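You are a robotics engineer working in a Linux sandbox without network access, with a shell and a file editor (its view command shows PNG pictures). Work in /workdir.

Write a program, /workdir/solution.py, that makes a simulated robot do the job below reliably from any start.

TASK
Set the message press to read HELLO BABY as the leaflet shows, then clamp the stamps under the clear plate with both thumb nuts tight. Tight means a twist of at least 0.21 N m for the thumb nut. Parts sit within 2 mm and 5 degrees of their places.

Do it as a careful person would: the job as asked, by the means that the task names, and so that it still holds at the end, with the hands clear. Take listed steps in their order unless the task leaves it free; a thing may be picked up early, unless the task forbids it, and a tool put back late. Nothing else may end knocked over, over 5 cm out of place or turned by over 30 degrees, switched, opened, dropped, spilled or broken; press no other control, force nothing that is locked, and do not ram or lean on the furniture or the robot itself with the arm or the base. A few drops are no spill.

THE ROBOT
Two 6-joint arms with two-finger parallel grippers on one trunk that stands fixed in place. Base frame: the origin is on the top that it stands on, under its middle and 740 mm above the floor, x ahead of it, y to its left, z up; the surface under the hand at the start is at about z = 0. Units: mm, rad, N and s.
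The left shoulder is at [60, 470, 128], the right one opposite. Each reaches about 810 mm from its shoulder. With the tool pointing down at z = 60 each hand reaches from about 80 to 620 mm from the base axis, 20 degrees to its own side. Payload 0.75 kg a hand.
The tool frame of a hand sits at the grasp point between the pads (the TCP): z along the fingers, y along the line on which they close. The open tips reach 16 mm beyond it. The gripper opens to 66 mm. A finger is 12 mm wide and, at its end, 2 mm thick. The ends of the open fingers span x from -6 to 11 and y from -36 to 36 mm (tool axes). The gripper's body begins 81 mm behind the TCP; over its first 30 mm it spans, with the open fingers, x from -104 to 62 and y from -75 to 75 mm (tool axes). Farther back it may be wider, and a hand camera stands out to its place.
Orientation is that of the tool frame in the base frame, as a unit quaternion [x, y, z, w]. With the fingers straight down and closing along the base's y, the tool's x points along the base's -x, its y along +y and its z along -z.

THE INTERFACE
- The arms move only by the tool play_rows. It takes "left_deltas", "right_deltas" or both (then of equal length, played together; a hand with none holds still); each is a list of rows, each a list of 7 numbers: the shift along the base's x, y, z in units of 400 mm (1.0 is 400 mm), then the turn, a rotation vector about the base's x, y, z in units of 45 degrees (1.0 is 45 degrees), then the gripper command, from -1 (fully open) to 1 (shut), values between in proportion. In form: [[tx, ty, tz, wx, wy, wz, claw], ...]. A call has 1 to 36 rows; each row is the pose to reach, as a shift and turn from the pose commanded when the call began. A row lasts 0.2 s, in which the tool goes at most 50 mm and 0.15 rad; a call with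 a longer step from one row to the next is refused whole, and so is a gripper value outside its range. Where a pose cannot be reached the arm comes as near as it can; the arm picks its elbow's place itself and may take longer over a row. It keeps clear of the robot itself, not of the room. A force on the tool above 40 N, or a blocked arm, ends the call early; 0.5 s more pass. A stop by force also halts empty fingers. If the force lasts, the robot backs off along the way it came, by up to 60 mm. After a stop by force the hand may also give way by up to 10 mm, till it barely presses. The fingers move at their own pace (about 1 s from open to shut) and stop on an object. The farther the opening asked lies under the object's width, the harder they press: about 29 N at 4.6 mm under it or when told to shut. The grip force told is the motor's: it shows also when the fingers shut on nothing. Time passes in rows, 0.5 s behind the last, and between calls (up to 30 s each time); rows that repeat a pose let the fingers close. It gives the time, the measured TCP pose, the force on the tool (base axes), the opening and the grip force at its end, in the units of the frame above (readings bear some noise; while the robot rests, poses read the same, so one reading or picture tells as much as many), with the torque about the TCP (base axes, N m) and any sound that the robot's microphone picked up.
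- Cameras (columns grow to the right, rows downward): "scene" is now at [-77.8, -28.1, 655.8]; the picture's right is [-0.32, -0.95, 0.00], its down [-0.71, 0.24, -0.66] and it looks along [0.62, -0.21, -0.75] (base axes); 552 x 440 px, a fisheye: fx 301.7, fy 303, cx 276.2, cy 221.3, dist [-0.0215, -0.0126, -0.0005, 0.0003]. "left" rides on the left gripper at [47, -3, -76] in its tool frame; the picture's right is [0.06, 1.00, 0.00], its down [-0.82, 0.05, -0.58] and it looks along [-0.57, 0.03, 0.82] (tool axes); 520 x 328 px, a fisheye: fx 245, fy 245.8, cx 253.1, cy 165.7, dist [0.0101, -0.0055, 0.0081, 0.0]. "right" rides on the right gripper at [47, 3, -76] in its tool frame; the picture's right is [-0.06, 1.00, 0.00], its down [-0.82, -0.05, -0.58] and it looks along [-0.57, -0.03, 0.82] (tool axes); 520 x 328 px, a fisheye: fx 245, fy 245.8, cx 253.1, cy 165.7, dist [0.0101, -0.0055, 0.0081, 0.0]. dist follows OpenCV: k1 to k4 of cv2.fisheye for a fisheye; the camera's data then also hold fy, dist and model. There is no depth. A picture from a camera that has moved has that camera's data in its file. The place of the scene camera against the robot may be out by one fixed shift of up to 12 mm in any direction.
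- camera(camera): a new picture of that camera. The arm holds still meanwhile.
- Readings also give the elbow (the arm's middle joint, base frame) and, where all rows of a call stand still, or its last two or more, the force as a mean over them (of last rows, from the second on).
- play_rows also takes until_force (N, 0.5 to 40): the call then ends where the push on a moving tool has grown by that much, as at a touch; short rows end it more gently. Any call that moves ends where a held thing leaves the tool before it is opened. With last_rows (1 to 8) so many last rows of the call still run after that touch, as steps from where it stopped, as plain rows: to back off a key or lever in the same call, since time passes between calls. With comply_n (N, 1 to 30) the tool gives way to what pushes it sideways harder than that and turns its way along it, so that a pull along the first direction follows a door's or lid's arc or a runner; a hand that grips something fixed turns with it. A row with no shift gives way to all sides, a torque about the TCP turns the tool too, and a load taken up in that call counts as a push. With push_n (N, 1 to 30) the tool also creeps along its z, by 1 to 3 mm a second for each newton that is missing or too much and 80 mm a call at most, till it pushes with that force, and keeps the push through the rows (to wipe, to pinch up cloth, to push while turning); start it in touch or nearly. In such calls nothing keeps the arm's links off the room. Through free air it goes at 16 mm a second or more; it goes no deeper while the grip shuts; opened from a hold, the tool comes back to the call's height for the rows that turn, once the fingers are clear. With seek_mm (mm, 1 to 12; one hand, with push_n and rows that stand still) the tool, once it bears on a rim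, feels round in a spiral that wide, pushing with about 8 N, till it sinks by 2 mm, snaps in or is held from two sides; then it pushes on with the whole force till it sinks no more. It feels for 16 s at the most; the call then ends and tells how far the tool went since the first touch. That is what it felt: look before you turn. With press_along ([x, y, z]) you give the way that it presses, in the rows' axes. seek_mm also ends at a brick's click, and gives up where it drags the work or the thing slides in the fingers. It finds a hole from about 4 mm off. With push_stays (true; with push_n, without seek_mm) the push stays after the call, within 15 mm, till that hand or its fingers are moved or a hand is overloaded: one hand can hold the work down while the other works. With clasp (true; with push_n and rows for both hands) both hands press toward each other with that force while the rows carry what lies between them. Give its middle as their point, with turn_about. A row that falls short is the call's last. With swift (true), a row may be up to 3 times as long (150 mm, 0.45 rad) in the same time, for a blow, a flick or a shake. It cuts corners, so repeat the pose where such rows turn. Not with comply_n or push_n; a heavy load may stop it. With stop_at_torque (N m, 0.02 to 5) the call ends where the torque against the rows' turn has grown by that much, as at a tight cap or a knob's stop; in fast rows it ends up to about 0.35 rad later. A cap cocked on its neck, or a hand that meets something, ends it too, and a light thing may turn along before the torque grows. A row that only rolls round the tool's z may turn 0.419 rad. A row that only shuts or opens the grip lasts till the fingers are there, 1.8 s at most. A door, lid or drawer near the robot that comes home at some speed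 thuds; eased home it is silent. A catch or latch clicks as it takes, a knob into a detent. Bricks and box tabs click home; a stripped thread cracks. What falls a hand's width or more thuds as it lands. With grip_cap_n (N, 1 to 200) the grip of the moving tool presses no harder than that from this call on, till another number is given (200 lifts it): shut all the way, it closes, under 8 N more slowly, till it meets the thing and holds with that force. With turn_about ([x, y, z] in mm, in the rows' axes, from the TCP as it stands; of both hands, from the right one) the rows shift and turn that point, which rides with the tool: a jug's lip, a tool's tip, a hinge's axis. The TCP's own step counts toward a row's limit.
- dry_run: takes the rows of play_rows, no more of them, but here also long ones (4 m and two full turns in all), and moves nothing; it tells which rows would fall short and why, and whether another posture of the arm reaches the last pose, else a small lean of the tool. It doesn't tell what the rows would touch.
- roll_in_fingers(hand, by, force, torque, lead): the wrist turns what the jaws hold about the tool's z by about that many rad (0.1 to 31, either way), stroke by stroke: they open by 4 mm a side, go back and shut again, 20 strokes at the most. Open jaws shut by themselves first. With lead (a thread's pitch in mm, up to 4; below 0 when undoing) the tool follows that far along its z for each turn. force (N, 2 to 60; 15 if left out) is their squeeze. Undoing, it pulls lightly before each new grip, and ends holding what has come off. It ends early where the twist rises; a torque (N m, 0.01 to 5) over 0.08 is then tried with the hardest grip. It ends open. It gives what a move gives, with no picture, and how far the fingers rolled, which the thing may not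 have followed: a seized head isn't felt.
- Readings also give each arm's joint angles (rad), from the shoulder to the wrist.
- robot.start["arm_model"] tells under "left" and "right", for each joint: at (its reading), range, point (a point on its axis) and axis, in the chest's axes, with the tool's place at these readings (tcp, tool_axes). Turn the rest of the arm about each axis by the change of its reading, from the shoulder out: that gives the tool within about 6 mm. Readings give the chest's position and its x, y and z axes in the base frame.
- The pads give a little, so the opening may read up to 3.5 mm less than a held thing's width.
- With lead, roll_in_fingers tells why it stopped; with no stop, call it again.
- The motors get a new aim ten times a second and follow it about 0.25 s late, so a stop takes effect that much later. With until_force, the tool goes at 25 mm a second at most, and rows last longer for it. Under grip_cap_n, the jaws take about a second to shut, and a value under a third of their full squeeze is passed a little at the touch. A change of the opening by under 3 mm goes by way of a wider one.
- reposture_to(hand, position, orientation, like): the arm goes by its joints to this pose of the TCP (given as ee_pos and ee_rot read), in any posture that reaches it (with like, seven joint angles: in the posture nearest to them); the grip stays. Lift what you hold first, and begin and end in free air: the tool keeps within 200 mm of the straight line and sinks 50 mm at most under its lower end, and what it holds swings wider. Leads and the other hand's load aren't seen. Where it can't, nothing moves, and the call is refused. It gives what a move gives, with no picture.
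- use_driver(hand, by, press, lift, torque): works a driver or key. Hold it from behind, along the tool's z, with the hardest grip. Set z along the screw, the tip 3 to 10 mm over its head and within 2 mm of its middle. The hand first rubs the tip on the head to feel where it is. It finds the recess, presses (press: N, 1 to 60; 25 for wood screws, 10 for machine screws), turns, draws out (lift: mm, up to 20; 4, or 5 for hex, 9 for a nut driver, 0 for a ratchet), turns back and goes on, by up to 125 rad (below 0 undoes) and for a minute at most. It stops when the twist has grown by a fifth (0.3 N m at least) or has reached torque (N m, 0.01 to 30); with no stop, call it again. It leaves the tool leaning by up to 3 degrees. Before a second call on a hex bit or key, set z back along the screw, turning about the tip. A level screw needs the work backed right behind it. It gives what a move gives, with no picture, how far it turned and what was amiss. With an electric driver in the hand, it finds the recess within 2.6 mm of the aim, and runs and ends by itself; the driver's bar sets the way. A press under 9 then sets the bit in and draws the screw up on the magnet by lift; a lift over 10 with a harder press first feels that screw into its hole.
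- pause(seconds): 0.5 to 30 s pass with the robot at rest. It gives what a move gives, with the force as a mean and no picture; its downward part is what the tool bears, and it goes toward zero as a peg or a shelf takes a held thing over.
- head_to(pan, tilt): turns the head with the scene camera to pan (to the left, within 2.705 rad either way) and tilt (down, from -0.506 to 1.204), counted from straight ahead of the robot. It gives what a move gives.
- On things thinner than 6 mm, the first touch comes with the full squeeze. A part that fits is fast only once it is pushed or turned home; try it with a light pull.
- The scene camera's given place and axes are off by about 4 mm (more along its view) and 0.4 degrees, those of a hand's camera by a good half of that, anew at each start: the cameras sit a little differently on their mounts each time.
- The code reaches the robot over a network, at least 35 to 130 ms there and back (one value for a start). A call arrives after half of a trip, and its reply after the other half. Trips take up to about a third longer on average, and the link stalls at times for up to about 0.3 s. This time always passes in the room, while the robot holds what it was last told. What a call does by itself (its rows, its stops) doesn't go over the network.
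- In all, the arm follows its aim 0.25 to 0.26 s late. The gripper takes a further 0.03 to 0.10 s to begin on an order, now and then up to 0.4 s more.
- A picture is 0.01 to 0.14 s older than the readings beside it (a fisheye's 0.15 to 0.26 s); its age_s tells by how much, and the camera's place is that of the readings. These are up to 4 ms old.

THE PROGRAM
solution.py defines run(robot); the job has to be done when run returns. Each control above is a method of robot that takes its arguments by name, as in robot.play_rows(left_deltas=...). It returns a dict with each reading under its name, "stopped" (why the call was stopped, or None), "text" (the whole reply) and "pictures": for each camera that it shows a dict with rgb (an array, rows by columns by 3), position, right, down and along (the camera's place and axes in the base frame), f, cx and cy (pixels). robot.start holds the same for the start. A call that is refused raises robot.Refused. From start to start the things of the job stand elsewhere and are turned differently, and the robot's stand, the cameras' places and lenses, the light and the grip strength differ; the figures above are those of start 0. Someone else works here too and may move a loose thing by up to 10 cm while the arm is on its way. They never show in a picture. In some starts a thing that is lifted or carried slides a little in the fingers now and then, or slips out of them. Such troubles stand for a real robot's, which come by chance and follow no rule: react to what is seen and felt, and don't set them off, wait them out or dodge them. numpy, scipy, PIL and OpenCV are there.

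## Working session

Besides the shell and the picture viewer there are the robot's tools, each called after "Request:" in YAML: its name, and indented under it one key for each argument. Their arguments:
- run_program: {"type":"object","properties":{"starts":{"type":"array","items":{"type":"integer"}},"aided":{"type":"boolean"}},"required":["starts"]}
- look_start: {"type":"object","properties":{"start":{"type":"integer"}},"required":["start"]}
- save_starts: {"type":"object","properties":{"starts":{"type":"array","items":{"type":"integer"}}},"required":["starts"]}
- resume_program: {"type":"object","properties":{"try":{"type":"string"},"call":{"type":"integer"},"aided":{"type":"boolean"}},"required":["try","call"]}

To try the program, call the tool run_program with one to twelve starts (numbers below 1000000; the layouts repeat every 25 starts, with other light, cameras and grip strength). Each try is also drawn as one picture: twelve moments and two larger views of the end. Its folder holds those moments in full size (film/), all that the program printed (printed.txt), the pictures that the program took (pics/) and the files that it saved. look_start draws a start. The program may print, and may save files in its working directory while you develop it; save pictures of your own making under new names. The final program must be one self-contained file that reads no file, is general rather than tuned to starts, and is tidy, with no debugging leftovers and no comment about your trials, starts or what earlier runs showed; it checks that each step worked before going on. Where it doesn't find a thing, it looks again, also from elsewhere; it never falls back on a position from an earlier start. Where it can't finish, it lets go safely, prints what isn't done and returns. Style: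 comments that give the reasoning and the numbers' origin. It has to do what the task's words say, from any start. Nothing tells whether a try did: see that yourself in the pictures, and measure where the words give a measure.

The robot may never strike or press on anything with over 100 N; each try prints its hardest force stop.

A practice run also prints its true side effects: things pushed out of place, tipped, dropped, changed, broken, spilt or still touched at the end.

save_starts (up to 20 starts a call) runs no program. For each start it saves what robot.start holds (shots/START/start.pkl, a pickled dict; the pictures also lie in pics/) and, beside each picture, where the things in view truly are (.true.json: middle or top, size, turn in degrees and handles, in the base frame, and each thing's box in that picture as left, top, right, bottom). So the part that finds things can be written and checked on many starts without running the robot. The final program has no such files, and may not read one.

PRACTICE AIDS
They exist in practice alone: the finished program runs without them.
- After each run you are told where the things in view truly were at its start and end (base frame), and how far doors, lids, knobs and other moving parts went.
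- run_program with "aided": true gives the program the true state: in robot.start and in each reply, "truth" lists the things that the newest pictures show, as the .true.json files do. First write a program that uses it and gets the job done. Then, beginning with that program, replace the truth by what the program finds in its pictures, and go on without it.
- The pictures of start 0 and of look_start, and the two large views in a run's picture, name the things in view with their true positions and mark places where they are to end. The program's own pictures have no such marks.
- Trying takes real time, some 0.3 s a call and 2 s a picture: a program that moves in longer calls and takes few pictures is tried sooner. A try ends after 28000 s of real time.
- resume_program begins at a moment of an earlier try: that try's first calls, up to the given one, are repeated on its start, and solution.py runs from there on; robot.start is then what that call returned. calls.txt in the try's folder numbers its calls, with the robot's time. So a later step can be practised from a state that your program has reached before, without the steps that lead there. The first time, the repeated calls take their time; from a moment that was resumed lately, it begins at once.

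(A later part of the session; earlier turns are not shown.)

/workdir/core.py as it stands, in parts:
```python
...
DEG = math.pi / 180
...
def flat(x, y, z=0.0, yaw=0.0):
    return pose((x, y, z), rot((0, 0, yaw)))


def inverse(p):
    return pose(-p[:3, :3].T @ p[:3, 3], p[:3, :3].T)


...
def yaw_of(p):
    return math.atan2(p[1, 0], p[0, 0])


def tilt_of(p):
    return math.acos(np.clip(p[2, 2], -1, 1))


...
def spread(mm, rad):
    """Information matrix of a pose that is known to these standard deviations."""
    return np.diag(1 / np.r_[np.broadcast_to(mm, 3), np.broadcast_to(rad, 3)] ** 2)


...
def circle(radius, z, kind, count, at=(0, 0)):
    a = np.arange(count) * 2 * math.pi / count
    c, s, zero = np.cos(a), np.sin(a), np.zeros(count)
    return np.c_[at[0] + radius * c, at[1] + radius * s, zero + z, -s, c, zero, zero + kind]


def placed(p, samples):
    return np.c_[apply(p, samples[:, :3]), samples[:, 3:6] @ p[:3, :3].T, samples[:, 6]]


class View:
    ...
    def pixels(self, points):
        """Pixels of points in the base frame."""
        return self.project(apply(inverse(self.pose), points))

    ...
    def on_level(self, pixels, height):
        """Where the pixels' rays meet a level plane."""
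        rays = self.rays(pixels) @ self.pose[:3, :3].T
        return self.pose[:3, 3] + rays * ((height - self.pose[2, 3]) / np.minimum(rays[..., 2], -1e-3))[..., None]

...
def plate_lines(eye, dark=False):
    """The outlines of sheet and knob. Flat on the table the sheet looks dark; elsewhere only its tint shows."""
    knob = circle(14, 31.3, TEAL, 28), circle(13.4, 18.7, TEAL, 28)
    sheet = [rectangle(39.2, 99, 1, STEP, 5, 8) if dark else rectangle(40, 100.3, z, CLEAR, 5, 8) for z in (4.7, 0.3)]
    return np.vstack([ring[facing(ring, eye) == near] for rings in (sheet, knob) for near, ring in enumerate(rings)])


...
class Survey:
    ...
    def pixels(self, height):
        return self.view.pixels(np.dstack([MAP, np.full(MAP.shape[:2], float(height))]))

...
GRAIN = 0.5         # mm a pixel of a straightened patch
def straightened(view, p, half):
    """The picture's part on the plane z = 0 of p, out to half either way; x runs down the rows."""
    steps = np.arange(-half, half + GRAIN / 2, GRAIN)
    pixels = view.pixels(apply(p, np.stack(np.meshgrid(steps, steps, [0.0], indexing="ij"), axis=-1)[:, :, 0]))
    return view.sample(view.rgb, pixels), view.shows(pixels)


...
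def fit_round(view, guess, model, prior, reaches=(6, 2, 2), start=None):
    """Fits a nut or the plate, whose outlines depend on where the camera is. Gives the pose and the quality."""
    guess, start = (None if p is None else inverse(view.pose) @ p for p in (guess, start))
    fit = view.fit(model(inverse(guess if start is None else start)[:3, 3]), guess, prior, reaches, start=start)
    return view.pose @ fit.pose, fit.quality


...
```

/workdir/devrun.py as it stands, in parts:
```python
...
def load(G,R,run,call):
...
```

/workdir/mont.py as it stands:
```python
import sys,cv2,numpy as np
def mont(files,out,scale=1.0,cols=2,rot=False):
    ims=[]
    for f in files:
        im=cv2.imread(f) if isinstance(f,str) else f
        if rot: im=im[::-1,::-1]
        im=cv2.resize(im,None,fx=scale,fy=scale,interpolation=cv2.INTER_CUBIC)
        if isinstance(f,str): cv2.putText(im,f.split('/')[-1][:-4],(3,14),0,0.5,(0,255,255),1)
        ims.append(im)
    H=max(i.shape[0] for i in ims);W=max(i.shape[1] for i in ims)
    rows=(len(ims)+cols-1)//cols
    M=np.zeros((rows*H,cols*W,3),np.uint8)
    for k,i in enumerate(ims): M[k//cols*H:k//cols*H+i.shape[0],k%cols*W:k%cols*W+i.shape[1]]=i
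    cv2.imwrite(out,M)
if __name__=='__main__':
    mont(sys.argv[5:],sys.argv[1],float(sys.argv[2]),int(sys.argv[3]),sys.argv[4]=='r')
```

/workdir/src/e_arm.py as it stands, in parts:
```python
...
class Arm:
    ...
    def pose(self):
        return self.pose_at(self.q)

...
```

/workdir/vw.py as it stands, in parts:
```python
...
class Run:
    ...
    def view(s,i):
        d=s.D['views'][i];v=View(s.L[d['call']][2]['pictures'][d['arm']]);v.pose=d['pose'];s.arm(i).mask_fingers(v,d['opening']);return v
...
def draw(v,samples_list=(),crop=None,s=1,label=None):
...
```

```bash
cd /workdir && ls runs | tail -15; grep -n -E "TROUBLE|DROPPED|plate" runs/019_start54*/notes.txt | head -60; cat vw.py; cat devrun.py
```

```text
018_start67
018_start70
018_start71
018_start72
018_start74
019_start50
019_start51
019_start52
019_start54
019_start55
019_start56
019_start57
019_start62
019_start63
019_start64
2:[c4 v-1 t8] stock [('nut', [490.0, -88.0], 0.587), ('nut', [194.0, -290.0], 0.584), ('stamp', [484.0, 28.0], 0.125), ('stamp', [238.0, -494.0], 0.115), ('stamp', [284.0, 6.0], 0.112), ('stamp', [422.0, -52.0], 0.112), ('stamp', [486.0, -232.0], 0.109), ('stamp', [418.0, -178.0], 0.103), ('stamp', [250.0, 212.0], 0.102), ('stamp', [76.0, 64.0], 0.1), ('stamp', [130.0, -210.0], 0.098), ('stamp', [262.0, 52.0], 0.094), ('stamp', [318.0, -324.0], 0.087), ('stamp', [264.0, -374.0], 0.074), ('stamp', [468.0, 572.0], 0.023), ('stamp', [-92.0, -100.0], 0.023), ('stamp', [298.0, 562.0], 0.022), ('plate', [402.0, 114.0], 1.0)]
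38:[c50 v21 t116]   plate 0.97
39:[c50 v21 t116] measure plate [ 3.11  0.96  4.68  6.94 -2.57 30.55]
110:[c121 v44 t218] TROUBLE the stamp L is no longer where it was
121:[c138 v48 t245] DROPPED stamp L [295.8  158.42  94.07] None
122:[c139 v48 t246] TROUBLE the arm was stopped: the held thing left
255:[c278 v90 t451] DROPPED stamp B [ 273.4  -163.05   92.31] None
256:[c279 v90 t452] TROUBLE the arm was stopped: the held thing left
285:[c299 v98 t478] TROUBLE the fingers find no room at the stamp B
322:[c322 v108 t508] TROUBLE the fingers find no room at the stamp B
395:[c376 v131 t568] TROUBLE the stamp B lies too deep in the fingers
466:[c431 v149 t644] MOVE plate [405.04 115.18   0.79] left 4.62 42.4 False [140. -40.]
467:[c435 v150 t659]   plate 0.98
468:[c435 v150 t659] measure plate [ 0.18  0.23  1.67 -0.98  3.28  3.42]
471:[c439 v150 t665] gripped plate 27.0 -0.07
473:[c444 v151 t672] DROPPED plate [326.93  68.27 104.01] None
474:[c445 v151 t673] TROUBLE the arm was stopped: the held thing left
"""dev: rebuild the Views of a run"""
import os; os.environ['OMP_NUM_THREADS']='1'
from core import *; import core,pickle,sys
from mont import mont
np.set_printoptions(linewidth=220,suppress=True,precision=2)
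core.note=lambda *a:None
class Fake:
    def __init__(s,st): s.start=st
class Run:
    def __init__(s,d):
        s.L=pickle.load(open(f'runs/{d}/log.pkl','rb'));s.D=pickle.load(open(f'runs/{d}/views.pkl','rb'));s.press=s.D['press'];s.n=len(s.D['views'])
    def arm(s,i):
        d=s.D['views'][i];a=Arm(Fake(s.L[0][2]),d['arm']);a.mount,a.q,a.base,a.errors=d['mount'],d['q'],d['base'],d['errors'];return a
    def view(s,i):
        d=s.D['views'][i];v=View(s.L[d['call']][2]['pictures'][d['arm']]);v.pose=d['pose'];s.arm(i).mask_fingers(v,d['opening']);return v
    def truth(s):
        T={}
        for n,k,r in s.L:
            for t in r.get('truth',[]): T[(t['name'],tuple(t['centre']))]=t
        return list(T.values())
def draw(v,samples_list=(),crop=None,s=1,label=None):
    im=np.clip(v.rgb[...,::-1],0,255).astype(np.uint8);x0=y0=0
    if crop is not None:
        c,r=crop;x0,y0=int(c[0])-r,int(c[1])-r;im=cv2.copyMakeBorder(im,400,400,400,400,0)[y0+400:y0+400+2*r,x0+400:x0+400+2*r]
    im=cv2.resize(im,None,fx=s,fy=s,interpolation=cv2.INTER_CUBIC)
    for pts,col in samples_list:
        for u in v.project(pts[:,:3]): cv2.circle(im,(int((u[0]-x0+.5)*s),int((u[1]-y0+.5)*s)),1,col,-1)
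    if label: cv2.putText(im,label,(3,14),0,.45,(0,0,255),1)
    return im
if __name__=='__main__':
    R=Run(sys.argv[1]);sc=float(sys.argv[2]);cols=int(sys.argv[3])
    mont([draw(R.view(int(i)),s=sc,label=i) for i in sys.argv[4:]],'v/a.png',1,cols)
"""dev: logging wrappers; the lines marked DEV in src are dropped from the final file"""
import os; os.environ['OMP_NUM_THREADS']=os.environ['OPENBLAS_NUM_THREADS']='1'
import sys,pickle,traceback,time,numpy as np
np.set_printoptions(linewidth=220,suppress=True,precision=2)
class Log:
    def __init__(s,robot): s._r=robot; s.start=robot.start; s.Refused=robot.Refused; s.log=[('start',{},robot.start)]; s.views=[]; s.t=0
    def __getattr__(s,n):
        f=getattr(s._r,n)
        def g(**k):
            r=f(**k); s.log.append((n,k,r)); s.t=r.get('t',s.t); return r
        return g
def install(G,robot):
    R=Log(robot);out=open('notes.txt','w')
    def note(*a):
        a=[x*[1,1,1,1e3,1e3,1e3] if isinstance(x,np.ndarray) and x.shape==(6,) and np.abs(x[3:]).max()<1.6 else round(float(x),2) if isinstance(x,(float,np.floating)) else x for x in a]
        print('[c%d v%d t%d]'%(len(R.log)-1,len(R.views)-1,R.t),*a,file=out,flush=True)
    G['note']=note
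    look=G['Arm'].look
    def look2(s):
        v=look(s);R.views.append(dict(call=len(R.log)-1,arm=s.name,pose=v.pose,mount=s.mount,opening=s.opening,q=s.q,base=s.base,errors=s.errors));return v
    G['Arm'].look=look2
    def save(job=None):
        pickle.dump(R.log,open('log.pkl','wb'));pickle.dump(dict(views=R.views,press=getattr(job,'press',None),fixed=getattr(job,'fixed',None),**getattr(R,'extra_',{}) if 'extra_' in R.__dict__ else {}),open('views.pkl','wb'))
    return R,note,save

# checkpoints: the Job's state at a call, for resume_program (/workdir/resume.txt: "RUN call")
def _dump(job):
    def arm(a): return {k:v for k,v in a.__dict__.items() if k not in('robot','link','load')}|dict(load=job.things.index(a.load) if a.load in job.things else None)
    import collections
    d={k:v for k,v in job.__dict__.items() if k not in('robot','arms','things','active','prepare','take_inventory')}
    for k,v in d.items():
        if isinstance(v,list) and any(x is t for x in v for t in job.things): d[k]=('things',[job.things.index(x) for x in v])
    return dict(job=d,arms=[arm(a)|dict(reply={k:v for k,v in a.reply.items() if k!='pictures'}) for a in job.arms],things=[(type(t).__name__,dict(t.__dict__)|dict(failed=collections.Counter())) for t in job.things],active=None if job.active is None else job.arms.index(job.active))
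def checkpointer(G,R):
    C={}
    def checkpoint(job):
        C[len(R.log)-1+R.first]=pickle.loads(pickle.dumps(_dump(job)));pickle.dump(dict(C=C,start=R.origin),open('check.pkl','wb'));G['note']('checkpoint',len(R.log)-1+R.first)
    G['checkpoint']=checkpoint
def load(G,R,run,call):
    D=pickle.load(open(f'/workdir/runs/{run}/check.pkl','rb'));d=D['C'][call];R.start=D['start'];R.origin=D['start'];R.first=call
    job=G['Job'](R);job.things=[]
    for n,st in d['things']:
        t=G[n].__new__(G[n]);t.__dict__.update(st);job.things.append(t)
    job.__dict__.update({k:[job.things[i] for i in v[1]] if isinstance(v,tuple) and v[0]=='things' else v for k,v in d['job'].items()})
    for a,st in zip(job.arms,d['arms']):
        a.__dict__.update(st);a.load=None if a.load is None else job.things[a.load]
    job.active=None if d['active'] is None else job.arms[d['active']]
    return job
def restore(G,R):
    R.first=0;R.origin=R.start;checkpointer(G,R)
    if R.start.get('t',0)==0 and 'arm_model' in R.start and len(R.start.get('pictures',{}))==3: return None
    run,call=open('/workdir/resume.txt').read().split();job=load(G,R,run,int(call));R.log[0]=('start',{},R.origin);return job
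```

```bash
cd /workdir && sed -n 466,490p runs/019_start54/notes.txt | cut -c1-300; python vw.py 019_start54 1.3 2 151 152 153 154; python - <<'E'
import pickle,numpy as np
L=pickle.load(open('runs/019_start54/log.pkl','rb'))
for i in range(444,470):
    n,k,r=L[i]
    for t in r.get('truth',[]):
        if 'plate' in t['name']: print(i,n,k.get('camera'),t['name'],t.get('centre'),t.get('turn'),t.get('size'))
E
```

```text
[c431 v149 t644] MOVE plate [405.04 115.18   0.79] left 4.62 42.4 False [140. -40.]
[c435 v150 t659]   plate 0.98
[c435 v150 t659] measure plate [ 0.18  0.23  1.67 -0.98  3.28  3.42]
[c437 v150 t662]   lower 1.35 -0.65 2.8
[c438 v150 t664]   lower 0.85 0.21 1.6
[c439 v150 t665] gripped plate 27.0 -0.07
[c441 v151 t667]   load 0.89 0.89 [ 1.28 -1.88 -2.03 -9.33 -7.2  -6.61] 27.0 [0.89, 0.9, 0.9]
[c444 v151 t672] DROPPED plate [326.93  68.27 104.01] None
[c445 v151 t673] TROUBLE the arm was stopped: the held thing left
[c448 v151 t677] checkpoint 448
[c450 v152 t679] stock [('stamp', [468.0, 572.0], 0.023), ('stamp', [-92.0, -100.0], 0.023), ('stamp', [298.0, 562.0], 0.022), ('stamp', [-94.0, -130.0], 0.021), ('stamp', [248.0, -110.0], 0.031), ('stamp', [248.0, -80.0], 0.033), ('stamp', [344.0, -76.0], 0.03), ('stamp', [332.0, -52.0], 0.029), ('
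[c453 v152 t688] stock [('stamp', [468.0, 572.0], 0.023), ('stamp', [-92.0, -100.0], 0.023), ('stamp', [298.0, 562.0], 0.022), ('stamp', [-94.0, -130.0], 0.021), ('stamp', [248.0, -110.0], 0.031), ('stamp', [248.0, -80.0], 0.033), ('stamp', [344.0, -76.0], 0.03), ('stamp', [332.0, -52.0], 0.029), ('
[c455 v152 t694] stock [('stamp', [468.0, 572.0], 0.023), ('stamp', [-92.0, -100.0], 0.023), ('stamp', [298.0, 562.0], 0.022), ('stamp', [-94.0, -130.0], 0.021), ('stamp', [248.0, -110.0], 0.031), ('stamp', [248.0, -80.0], 0.033), ('stamp', [344.0, -76.0], 0.03), ('stamp', [332.0, -52.0], 0.029), ('
[c457 v152 t699] stock [('stamp', [468.0, 572.0], 0.023), ('stamp', [-92.0, -100.0], 0.023), ('stamp', [298.0, 562.0], 0.022), ('stamp', [-94.0, -130.0], 0.021), ('stamp', [248.0, -110.0], 0.031), ('stamp', [248.0, -80.0], 0.033), ('stamp', [344.0, -76.0], 0.03), ('stamp', [332.0, -52.0], 0.029), ('
[c459 v153 t706]   upright L L 0.54 0.1 0.05
[c459 v153 t706]   upright L L 0.54 0.1 0.09
[c459 v153 t706] measure stamp None
[c459 v153 t706] measure nut None
[c461 v154 t710]   upright L L 0.63 0.51 1.46
[c461 v154 t710]   upright L L 0.62 0.54 2.63
[c461 v154 t710] measure stamp None
[c461 v154 t710] measure nut None
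[c463 v155 t712]   upright L L 0.63 0.32 1.22
[c463 v155 t712]   upright L L 0.63 0.41 2.84
[c463 v155 t712] measure stamp None
444 play_rows None clamp plate [328.0, 74.0, 35.0] None [198.0, 78.0, 35.0]
445 play_rows None clamp plate [328.0, 74.0, 35.0] None [198.0, 78.0, 35.0]
446 play_rows None clamp plate [328.0, 74.0, 35.0] None [198.0, 78.0, 35.0]
447 play_rows None clamp plate [328.0, 74.0, 35.0] None [198.0, 78.0, 35.0]
448 play_rows None clamp plate [328.0, 74.0, 35.0] None [198.0, 78.0, 35.0]
449 play_rows None clamp plate [328.0, 74.0, 35.0] None [198.0, 78.0, 35.0]
450 camera left clamp plate [328.0, 74.0, 35.0] None [198.0, 78.0, 35.0]
451 play_rows None clamp plate [328.0, 74.0, 35.0] None [198.0, 78.0, 35.0]
452 head_to None clamp plate [328.0, 74.0, 35.0] None [198.0, 78.0, 35.0]
453 camera scene clamp plate [328.0, 74.0, 35.0] None [198.0, 78.0, 35.0]
454 head_to None clamp plate [328.0, 74.0, 35.0] None [198.0, 78.0, 35.0]
455 camera scene clamp plate [328.0, 74.0, 35.0] None [198.0, 78.0, 35.0]
456 head_to None clamp plate [328.0, 74.0, 35.0] None [198.0, 78.0, 35.0]
457 camera scene clamp plate [328.0, 74.0, 35.0] None [198.0, 78.0, 35.0]
458 play_rows None clamp plate [328.0, 74.0, 35.0] None [198.0, 78.0, 35.0]
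459 camera left clamp plate [328.0, 74.0, 35.0] None [198.0, 78.0, 35.0]
460 play_rows None clamp plate [328.0, 74.0, 35.0] None [198.0, 78.0, 35.0]
461 camera left clamp plate [328.0, 74.0, 35.0] None [198.0, 78.0, 35.0]
462 play_rows None clamp plate [328.0, 74.0, 35.0] None [198.0, 78.0, 35.0]
463 camera left clamp plate [328.0, 74.0, 35.0] None [198.0, 78.0, 35.0]
464 play_rows None clamp plate [328.0, 74.0, 35.0] None [198.0, 78.0, 35.0]
465 camera left clamp plate [328.0, 74.0, 35.0] None [198.0, 78.0, 35.0]
466 play_rows None clamp plate [328.0, 74.0, 35.0] None [198.0, 78.0, 35.0]
467 play_rows None clamp plate [328.0, 74.0, 35.0] None [198.0, 78.0, 35.0]
468 camera right clamp plate [328.0, 74.0, 35.0] None [198.0, 78.0, 35.0]
469 play_rows None clamp plate [328.0, 74.0, 35.0] None [198.0, 78.0, 35.0]
```

View /workdir/v/a.png

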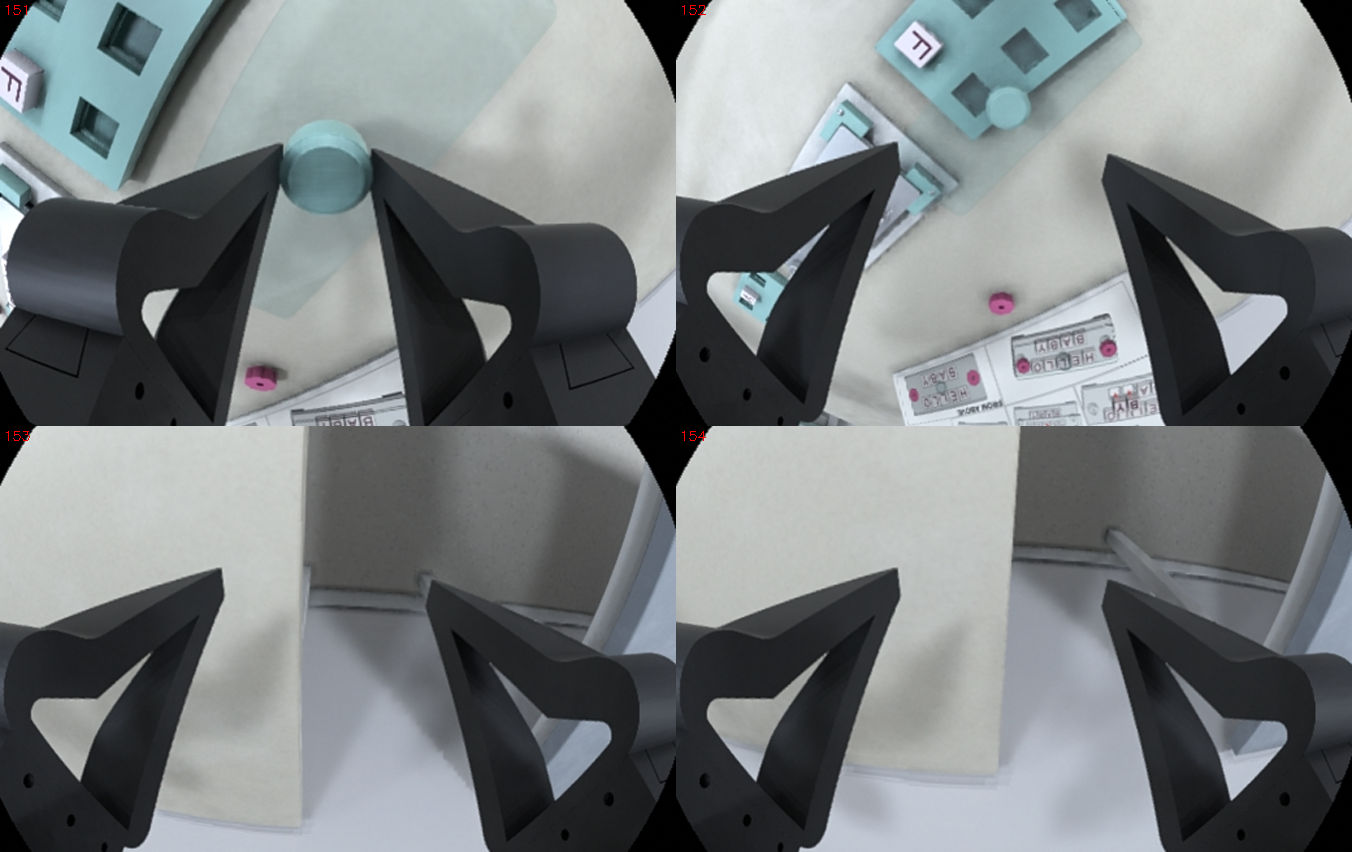

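```bash
cd /workdir && grep -n -E "DROPPED (plate|nut)|slipped|held thing|left the" runs/019*/notes.txt | cut -c1-200 | grep -v "the arm was stopped"; grep -n -A14 -E "TROUBLE the (left|right) arm was stopped" runs/019_start50/notes.txt | cut -c1-220 | head -60
```

```text
runs/019_start50/notes.txt:342:[c361 v109 t590] TROUBLE the right arm was stopped: stopped in row 9 (right hand): the held thing left the tool; the commanded pose is now the measured one
runs/019_start54/notes.txt:473:[c444 v151 t672] DROPPED plate [326.93  68.27 104.01] None
runs/019_start57/notes.txt:306:[c312 v100 t510] DROPPED nut [ 180.48 -324.05   89.13] None
runs/019_start57/notes.txt:316:[c328 v102 t534] DROPPED nut [420.64 -28.64  88.93] None
runs/019_start57/notes.txt:345:[c366 v111 t608] DROPPED nut [ 215.92 -240.37  101.68] None
runs/019_start62/notes.txt:383:[c392 v122 t634] DROPPED nut [261.89 -64.92 102.83] None
runs/019_start62/notes.txt:572:[c608 v168 t994] DROPPED nut [ 302.4  -205.82  102.8 ] None
runs/019_start64/notes.txt:347:[c348 v111 t531] DROPPED plate [140.55  78.8  104.85] None
runs/019_start64/notes.txt:467:[c493 v135 t793] DROPPED nut [ 461.47 -436.21  100.95] None
342:[c361 v109 t590] TROUBLE the right arm was stopped: stopped in row 9 (right hand): the held thing left the tool; the commanded pose is now the measured one
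343-[c364 v109 t593] checkpoint 364
344-[c367 v110 t605] stock [('stamp', [318.0, 586.0], 0.027), ('stamp', [-90.0, -100.0], 0.026), ('stamp', [380.0, 572.0], 0.021), ('stamp', [216.0, 562.0], 0.021), ('stamp', [346.0, 598.0], 0.02), ('stamp', [-92.0, 132.
345-[c369 v111 t610]   plate 0.89
346-[c369 v111 t610] measure plate [-0.48 -3.24  2.36 -6.37  7.33  9.96]
347-[c369 v111 t610] MOVE plate [146.93  71.14   0.91] right 0.63 42.4 True [ 297.33 -132.57]
348-[c373 v112 t624]   plate 0.88
349-[c373 v112 t624] measure plate [  5.94   5.94  -2.95   8.42 -10.69   6.1 ]
350-[c375 v113 t625]   plate 0.9
351-[c375 v113 t625] measure plate [ 0.41  0.52 -2.78  1.26 -2.   -2.71]
352-[c377 v113 t628]   lower 2.2 0.22 2.0
353-[c378 v113 t629]   lower -0.69 -0.46 2.1
354-[c379 v113 t631] gripped plate 27.1 -0.46
355-[c381 v114 t632]   load 0.92 0.92 [ 0.08  0.15  1.32 -2.27  8.23  3.71] 27.1 [0.92, 0.92, 0.92]
356-[c383 v115 t636]   load 0.7 0.7 [-0.01 -0.08 -0.1   1.66  2.35  0.14] 27.1 [0.7, 0.7, 0.7]
```

```bash
cd /workdir && grep -n -E "DROPPED|TROUBLE|MOVE|measure|tipped|upright" runs/019_start51/notes.txt | sed -n '/DROPPED stamp B/,$p' | cut -c1-230 | head -70; python vw.py 019_start51 1.0 3 90 94 110 112 114 116
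```

```text
264:[c310 v87 t542] DROPPED stamp B [ 290.6  -117.59   93.93] None
265:[c311 v87 t544] TROUBLE the arm was stopped: the held thing left
267:[c314 v87 t548] MOVE stamp B [157.76 182.68   0.06] left 3.31 40.7 True [280.51 -94.18]
268:[c318 v88 t557]   upright B B 0.99 0.84 0.28
269:[c318 v88 t557] measure stamp B [-1.29 -0.95 -1.16 -2.7   8.26 -9.72]
289:[c336 v94 t578] MOVE stamp A [466.44 -34.43   0.12] right 3.3 40.7 True [ 280.35 -119.75]
290:[c340 v95 t590]   upright A A 0.98 0.81 0.69
291:[c340 v95 t590] measure stamp A [  1.27  -0.55  -1.34  -6.84 -16.27  -1.59]
314:[c360 v103 t616] TROUBLE the stamp A lies too deep in the fingers
319:[c369 v104 t628] MOVE stamp A [ 180.47 -119.08   -0.89] right 1.03 40.7 True [ 280.35 -119.75]
320:[c372 v105 t633]   upright A A 0.98 0.87 0.38
321:[c372 v105 t633] measure stamp A [ 0.62 -0.25 -0.07  0.17 -0.5   8.45]
339:[c392 v112 t655]   upright L Y 0.26 0.4 0.2
340:[c392 v112 t655]   upright Y Y 0.36 0.39 0.27
341:[c392 v112 t655] measure stamp None
342:[c392 v112 t655] measure nut None
343:[c394 v113 t657]   upright L L 0.58 0.59 0.35
344:[c394 v113 t657]   upright L L 0.54 0.59 0.36
345:[c394 v113 t657] measure stamp None
346:[c394 v113 t657] measure nut None
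347:[c396 v114 t659]   upright L L 0.62 0.57 0.22
348:[c396 v114 t659]   upright L L 0.49 0.53 0.54
349:[c396 v114 t659] measure stamp None
350:[c396 v114 t659] measure nut None
351:[c398 v115 t662]   upright R R 0.68 0.56 0.4
352:[c398 v115 t662]   upright R R 0.68 0.57 0.79
353:[c398 v115 t662] measure stamp None
354:[c398 v115 t662] measure nut None
355:[c400 v116 t665]   upright Y Y 0.52 0.23 0.05
356:[c400 v116 t665]   upright Y Y 0.46 0.18 0.22
357:[c400 v116 t665] measure stamp None
358:[c400 v116 t665] measure nut None
362:[c409 v117 t679] measure stamp None
363:[c409 v117 t679] measure nut None
364:[c411 v118 t681] measure stamp None
365:[c411 v118 t681] measure nut None
366:[c413 v119 t684]   upright L L 0.48 0.44 15.36
367:[c413 v119 t684]   upright L L 0.48 0.44 15.39
368:[c413 v119 t684] measure stamp None
369:[c413 v119 t684] measure nut None
370:[c415 v120 t687]   upright V V 0.45 0.18 0.09
371:[c415 v120 t687]   upright V L 0.46 0.41 16.32
372:[c415 v120 t687] measure stamp None
373:[c415 v120 t687] measure nut None
375:[c420 v122 t697]   upright L L 0.25 0.43 0.34
376:[c420 v122 t697]   upright L L 0.25 0.45 0.12
377:[c420 v122 t697] measure stamp None
378:[c420 v122 t697] measure nut None
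379:[c422 v123 t700]   upright L L 0.6 0.55 0.5
380:[c422 v123 t700]   upright L L 0.57 0.54 0.6
381:[c422 v123 t700] measure stamp None
382:[c422 v123 t700] measure nut None
383:[c424 v124 t703]   upright O O 0.97 0.83 0.56
384:[c424 v124 t703] measure stamp O [-15.93  11.23  -4.48   7.55   6.18   3.22]
385:[c424 v124 t703] measure nut None
386:[c426 v125 t705]   upright F F 0.5 0.61 0.42
387:[c426 v125 t705]   upright F F 0.5 0.62 0.73
388:[c426 v125 t705] measure stamp None
389:[c426 v125 t705] measure nut None
390:[c428 v126 t708]   upright L L 0.6 0.28 0.15
391:[c428 v126 t708]   upright L L 0.59 0.29 0.51
392:[c428 v126 t708] measure stamp None
393:[c428 v126 t708] measure nut None
394:[c430 v127 t710]   upright L L 0.53 0.24 0.29
395:[c430 v127 t710]   upright L L 0.54 0.24 0.6
396:[c430 v127 t710] measure stamp None
397:[c430 v127 t710] measure nut None
404:[c445 v134 t744] measure stamp None
405:[c445 v134 t744] measure nut None
406:[c447 v135 t746] measure stamp None
```

View /workdir/v/a.png

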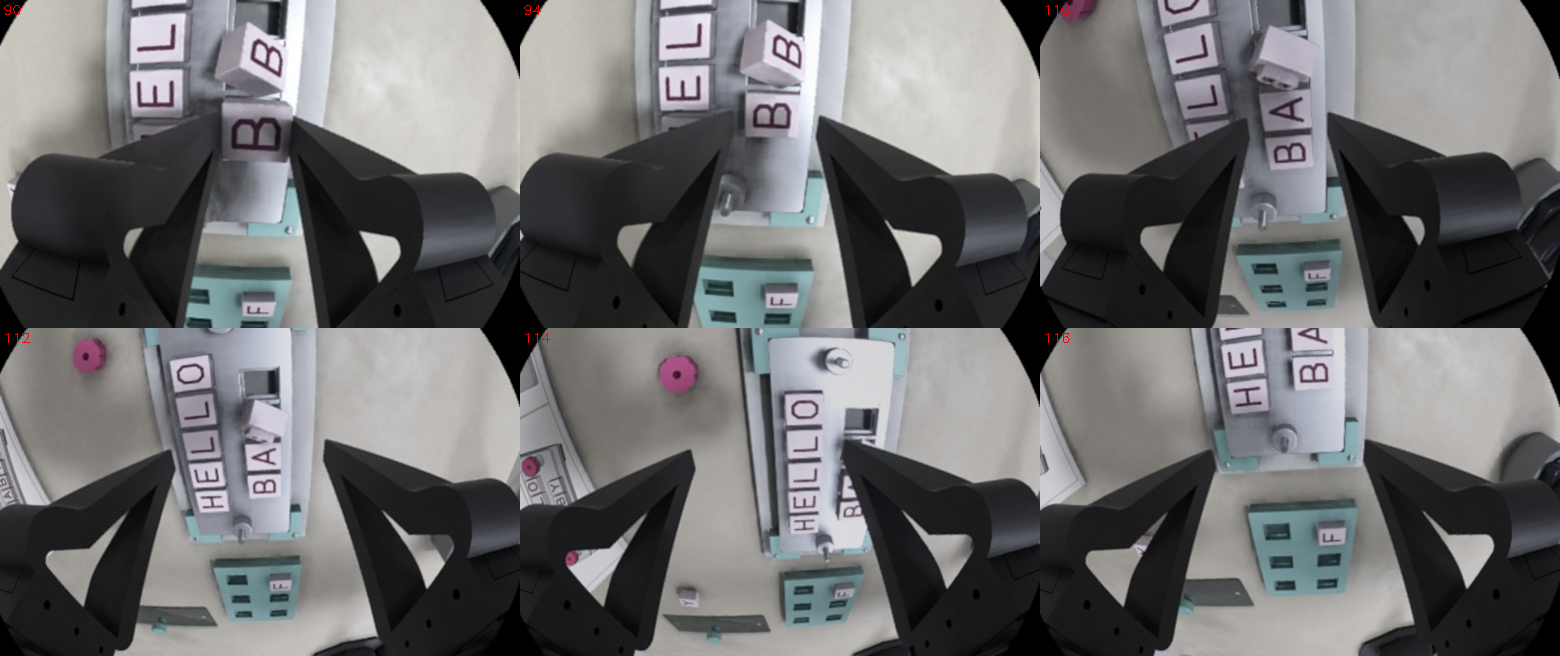

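```bash
cd /workdir && cp -r src src_ctx9 && cat > an53.py <<'E'
from vw import *
import time
R=Run('019_start54');v=R.view(152)
# knob by Hough
def knobs(view,place,reach):
    rgb,shown=straightened(view,pose(place),reach)
    red,green,_=np.moveaxis(np.log(rgb+8),-1,0)
    grey=cv2.GaussianBlur(np.clip(rgb.mean(axis=2),0,255),(0,0),1.5).astype(np.uint8)
    c=cv2.HoughCircles(grey,cv2.HOUGH_GRADIENT,1,20,param1=14,param2=10,minRadius=24,maxRadius=33)
    im=np.clip(rgb[...,::-1],0,255).astype(np.uint8).copy()
    teal=green-red;teal-=np.median(teal[shown])
    out=[]
    for k,(x,y,r) in enumerate(c[0][:40]):
        m=np.zeros(grey.shape,np.uint8);cv2.circle(m,(int(x),int(y)),22,1,-1)
        t=np.percentile(teal[m>0],10);g=np.percentile(grey[m>0],[10,90])
        print(k,x,y,r,round(t,2),g)
        if t>0.1: cv2.circle(im,(int(x),int(y)),int(r),(0,0,255),1);out.append((x,y))
    cv2.imwrite('v/a.png',cv2.resize(im,None,fx=2,fy=2))
knobs(v,np.array([327,68,45.]),100)
E
python an53.py | head -40
```

```text
0 203.5 203.5 27.9 0.2 [168. 172.]
1 177.5 64.5 27.9 -0.16 [144. 240.]
2 56.5 100.5 25.7 -0.0 [105. 204.]
3 58.5 124.5 28.0 -0.01 [ 53. 208.]
4 52.5 182.5 31.2 0.06 [104. 164.]
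5 51.5 46.5 30.2 -0.0 [132.  223.4]
6 107.5 142.5 32.4 -0.02 [149. 172.]
7 228.5 232.5 24.35 0.04 [114.  155.4]
8 159.5 74.5 32.4 -0.07 [137. 238.]
9 89.5 75.5 31.3 -0.03 [143. 185.]
10 65.5 219.5 29.0 0.04 [ 99. 148.]
11 29.5 53.5 29.1 0.02 [154. 215.]
12 358.5 190.5 25.7 0.17 [ 96. 178.]
13 100.5 96.5 25.4 -0.03 [153. 179.]
14 262.5 180.5 27.7 0.17 [ 93. 156.]
15 17.5 141.5 30.2 -0.03 [44. 48.]
16 265.5 386.5 32.4 -0.01 [47.  54.6]
17 221.5 349.5 27.8 -0.04 [150. 163.]
```

View /workdir/v/a.png

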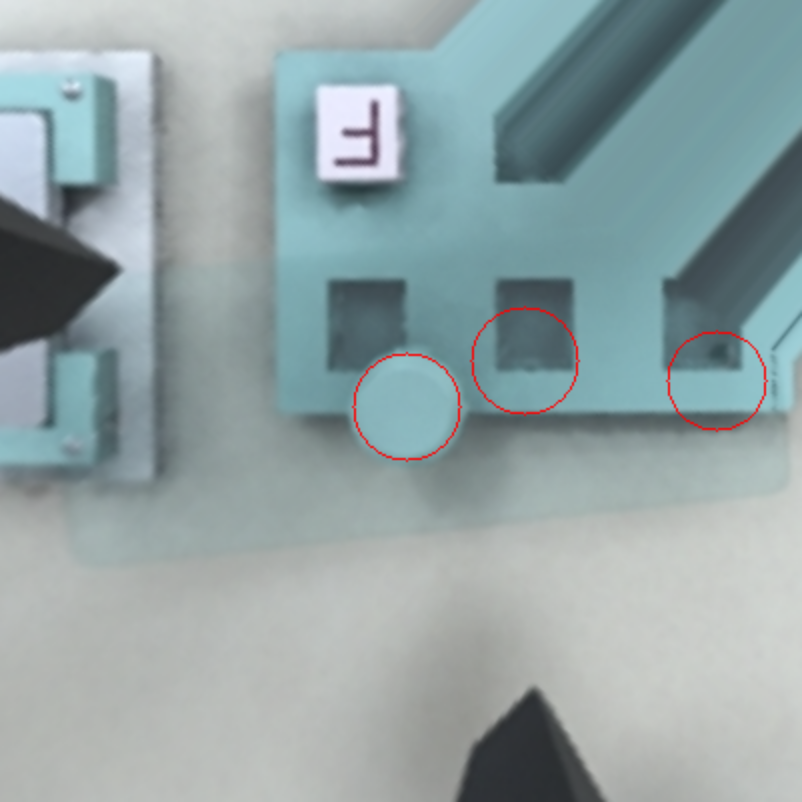

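```bash
cd /workdir && cat > an54.py <<'E'
from vw import *
import time
def find_knob(view, place, reach):
    rgb, shown = straightened(view, pose(place), reach)
    teal = np.log((rgb[..., 1] + 8) / (rgb[..., 0] + 8))
    teal = ndimage.minimum_filter((teal - np.median(teal[shown])) * shown, 30)
    grey = cv2.GaussianBlur(rgb.mean(axis=2), (0, 0), 1.5).astype(np.uint8)
    circles = cv2.HoughCircles(grey, cv2.HOUGH_GRADIENT, 1, 20, param1=14, param2=10, minRadius=22, maxRadius=33)
    return [place + (row * GRAIN - reach, col * GRAIN - reach, 0) for col, row, _ in ([] if circles is None else circles[0])
            if teal[int(row), int(col)] > 0.08]
def search(view,place):
    out=[]
    for k in find_knob(view,place,120)[:2]:
        px=view.pixels(k)
        for h in (0,12,24):
            for yaw in range(0,180,10):
                g=flat(*view.on_level(px,h+31.3)[:2],h,yaw*DEG)
                p,q=fit_round(view,g,plate_lines,spread((2,2,5),(0.06,0.06,0.08)),(12,6,2,2))
                out.append((q,p,h,yaw))
    out.sort(key=lambda o:-o[0])
    for q,p,h,yaw in out[:6]: print(round(q,2),h,yaw,p[:3,3],round(yaw_of(p)/DEG),round(tilt_of(p)/DEG,1))
    return out
if __name__=='__main__':
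  for run,i,pl in (('019_start54',152,(327,68,45.)),('019_start50',110,(150,70,45.)),('019_start64',112,(140,78,45.))):
    R=Run(run);v=R.view(i);t=time.time();o=search(v,np.array(pl));print(time.time()-t)
    if run.endswith('54'):
        p=o[0][1];c=inverse(v.pose)@p
        cv2.imwrite('v/a.png',draw(v,[(placed(c,plate_lines(inverse(c)[:3,3])),(0,0,255))],s=2.5))
E
python an54.py
```

```text
0.69 12 0 [328.16  69.55  17.97] 6 1.6
0.69 24 10 [328.07  69.62  18.23] 6 1.5
0.69 12 10 [328.18  69.54  17.91] 6 1.6
0.68 24 0 [328.06  69.61  18.26] 6 1.5
0.68 12 170 [328.13  69.54  18.03] -174 1.6
0.68 0 0 [328.27  69.44  17.63] 6 1.7
6.135645866394043
0.78 12 170 [145.04  69.03  -2.57] 173 0.6
0.78 0 170 [144.92  68.98  -2.94] 173 0.6
0.78 0 0 [144.9   68.97  -3.  ] -7 0.6
0.78 0 160 [144.96  69.01  -2.8 ] 173 0.5
0.78 12 0 [145.07  69.05  -2.51] -7 0.6
0.77 0 10 [144.85  68.93  -3.17] -7 0.6
3.1161515712738037
0.8 0 10 [141.01  80.21  -3.91] 0 0.8
0.8 0 0 [140.91  80.13  -4.17] 0 0.9
0.8 0 170 [140.91  80.16  -4.11] 180 0.9
0.79 12 10 [141.03  80.29  -3.65] 0 0.7
0.79 12 0 [141.07  80.4   -3.4 ] 0 0.6
0.79 12 170 [141.1   80.46  -3.24] 180 0.6
3.485468626022339
```

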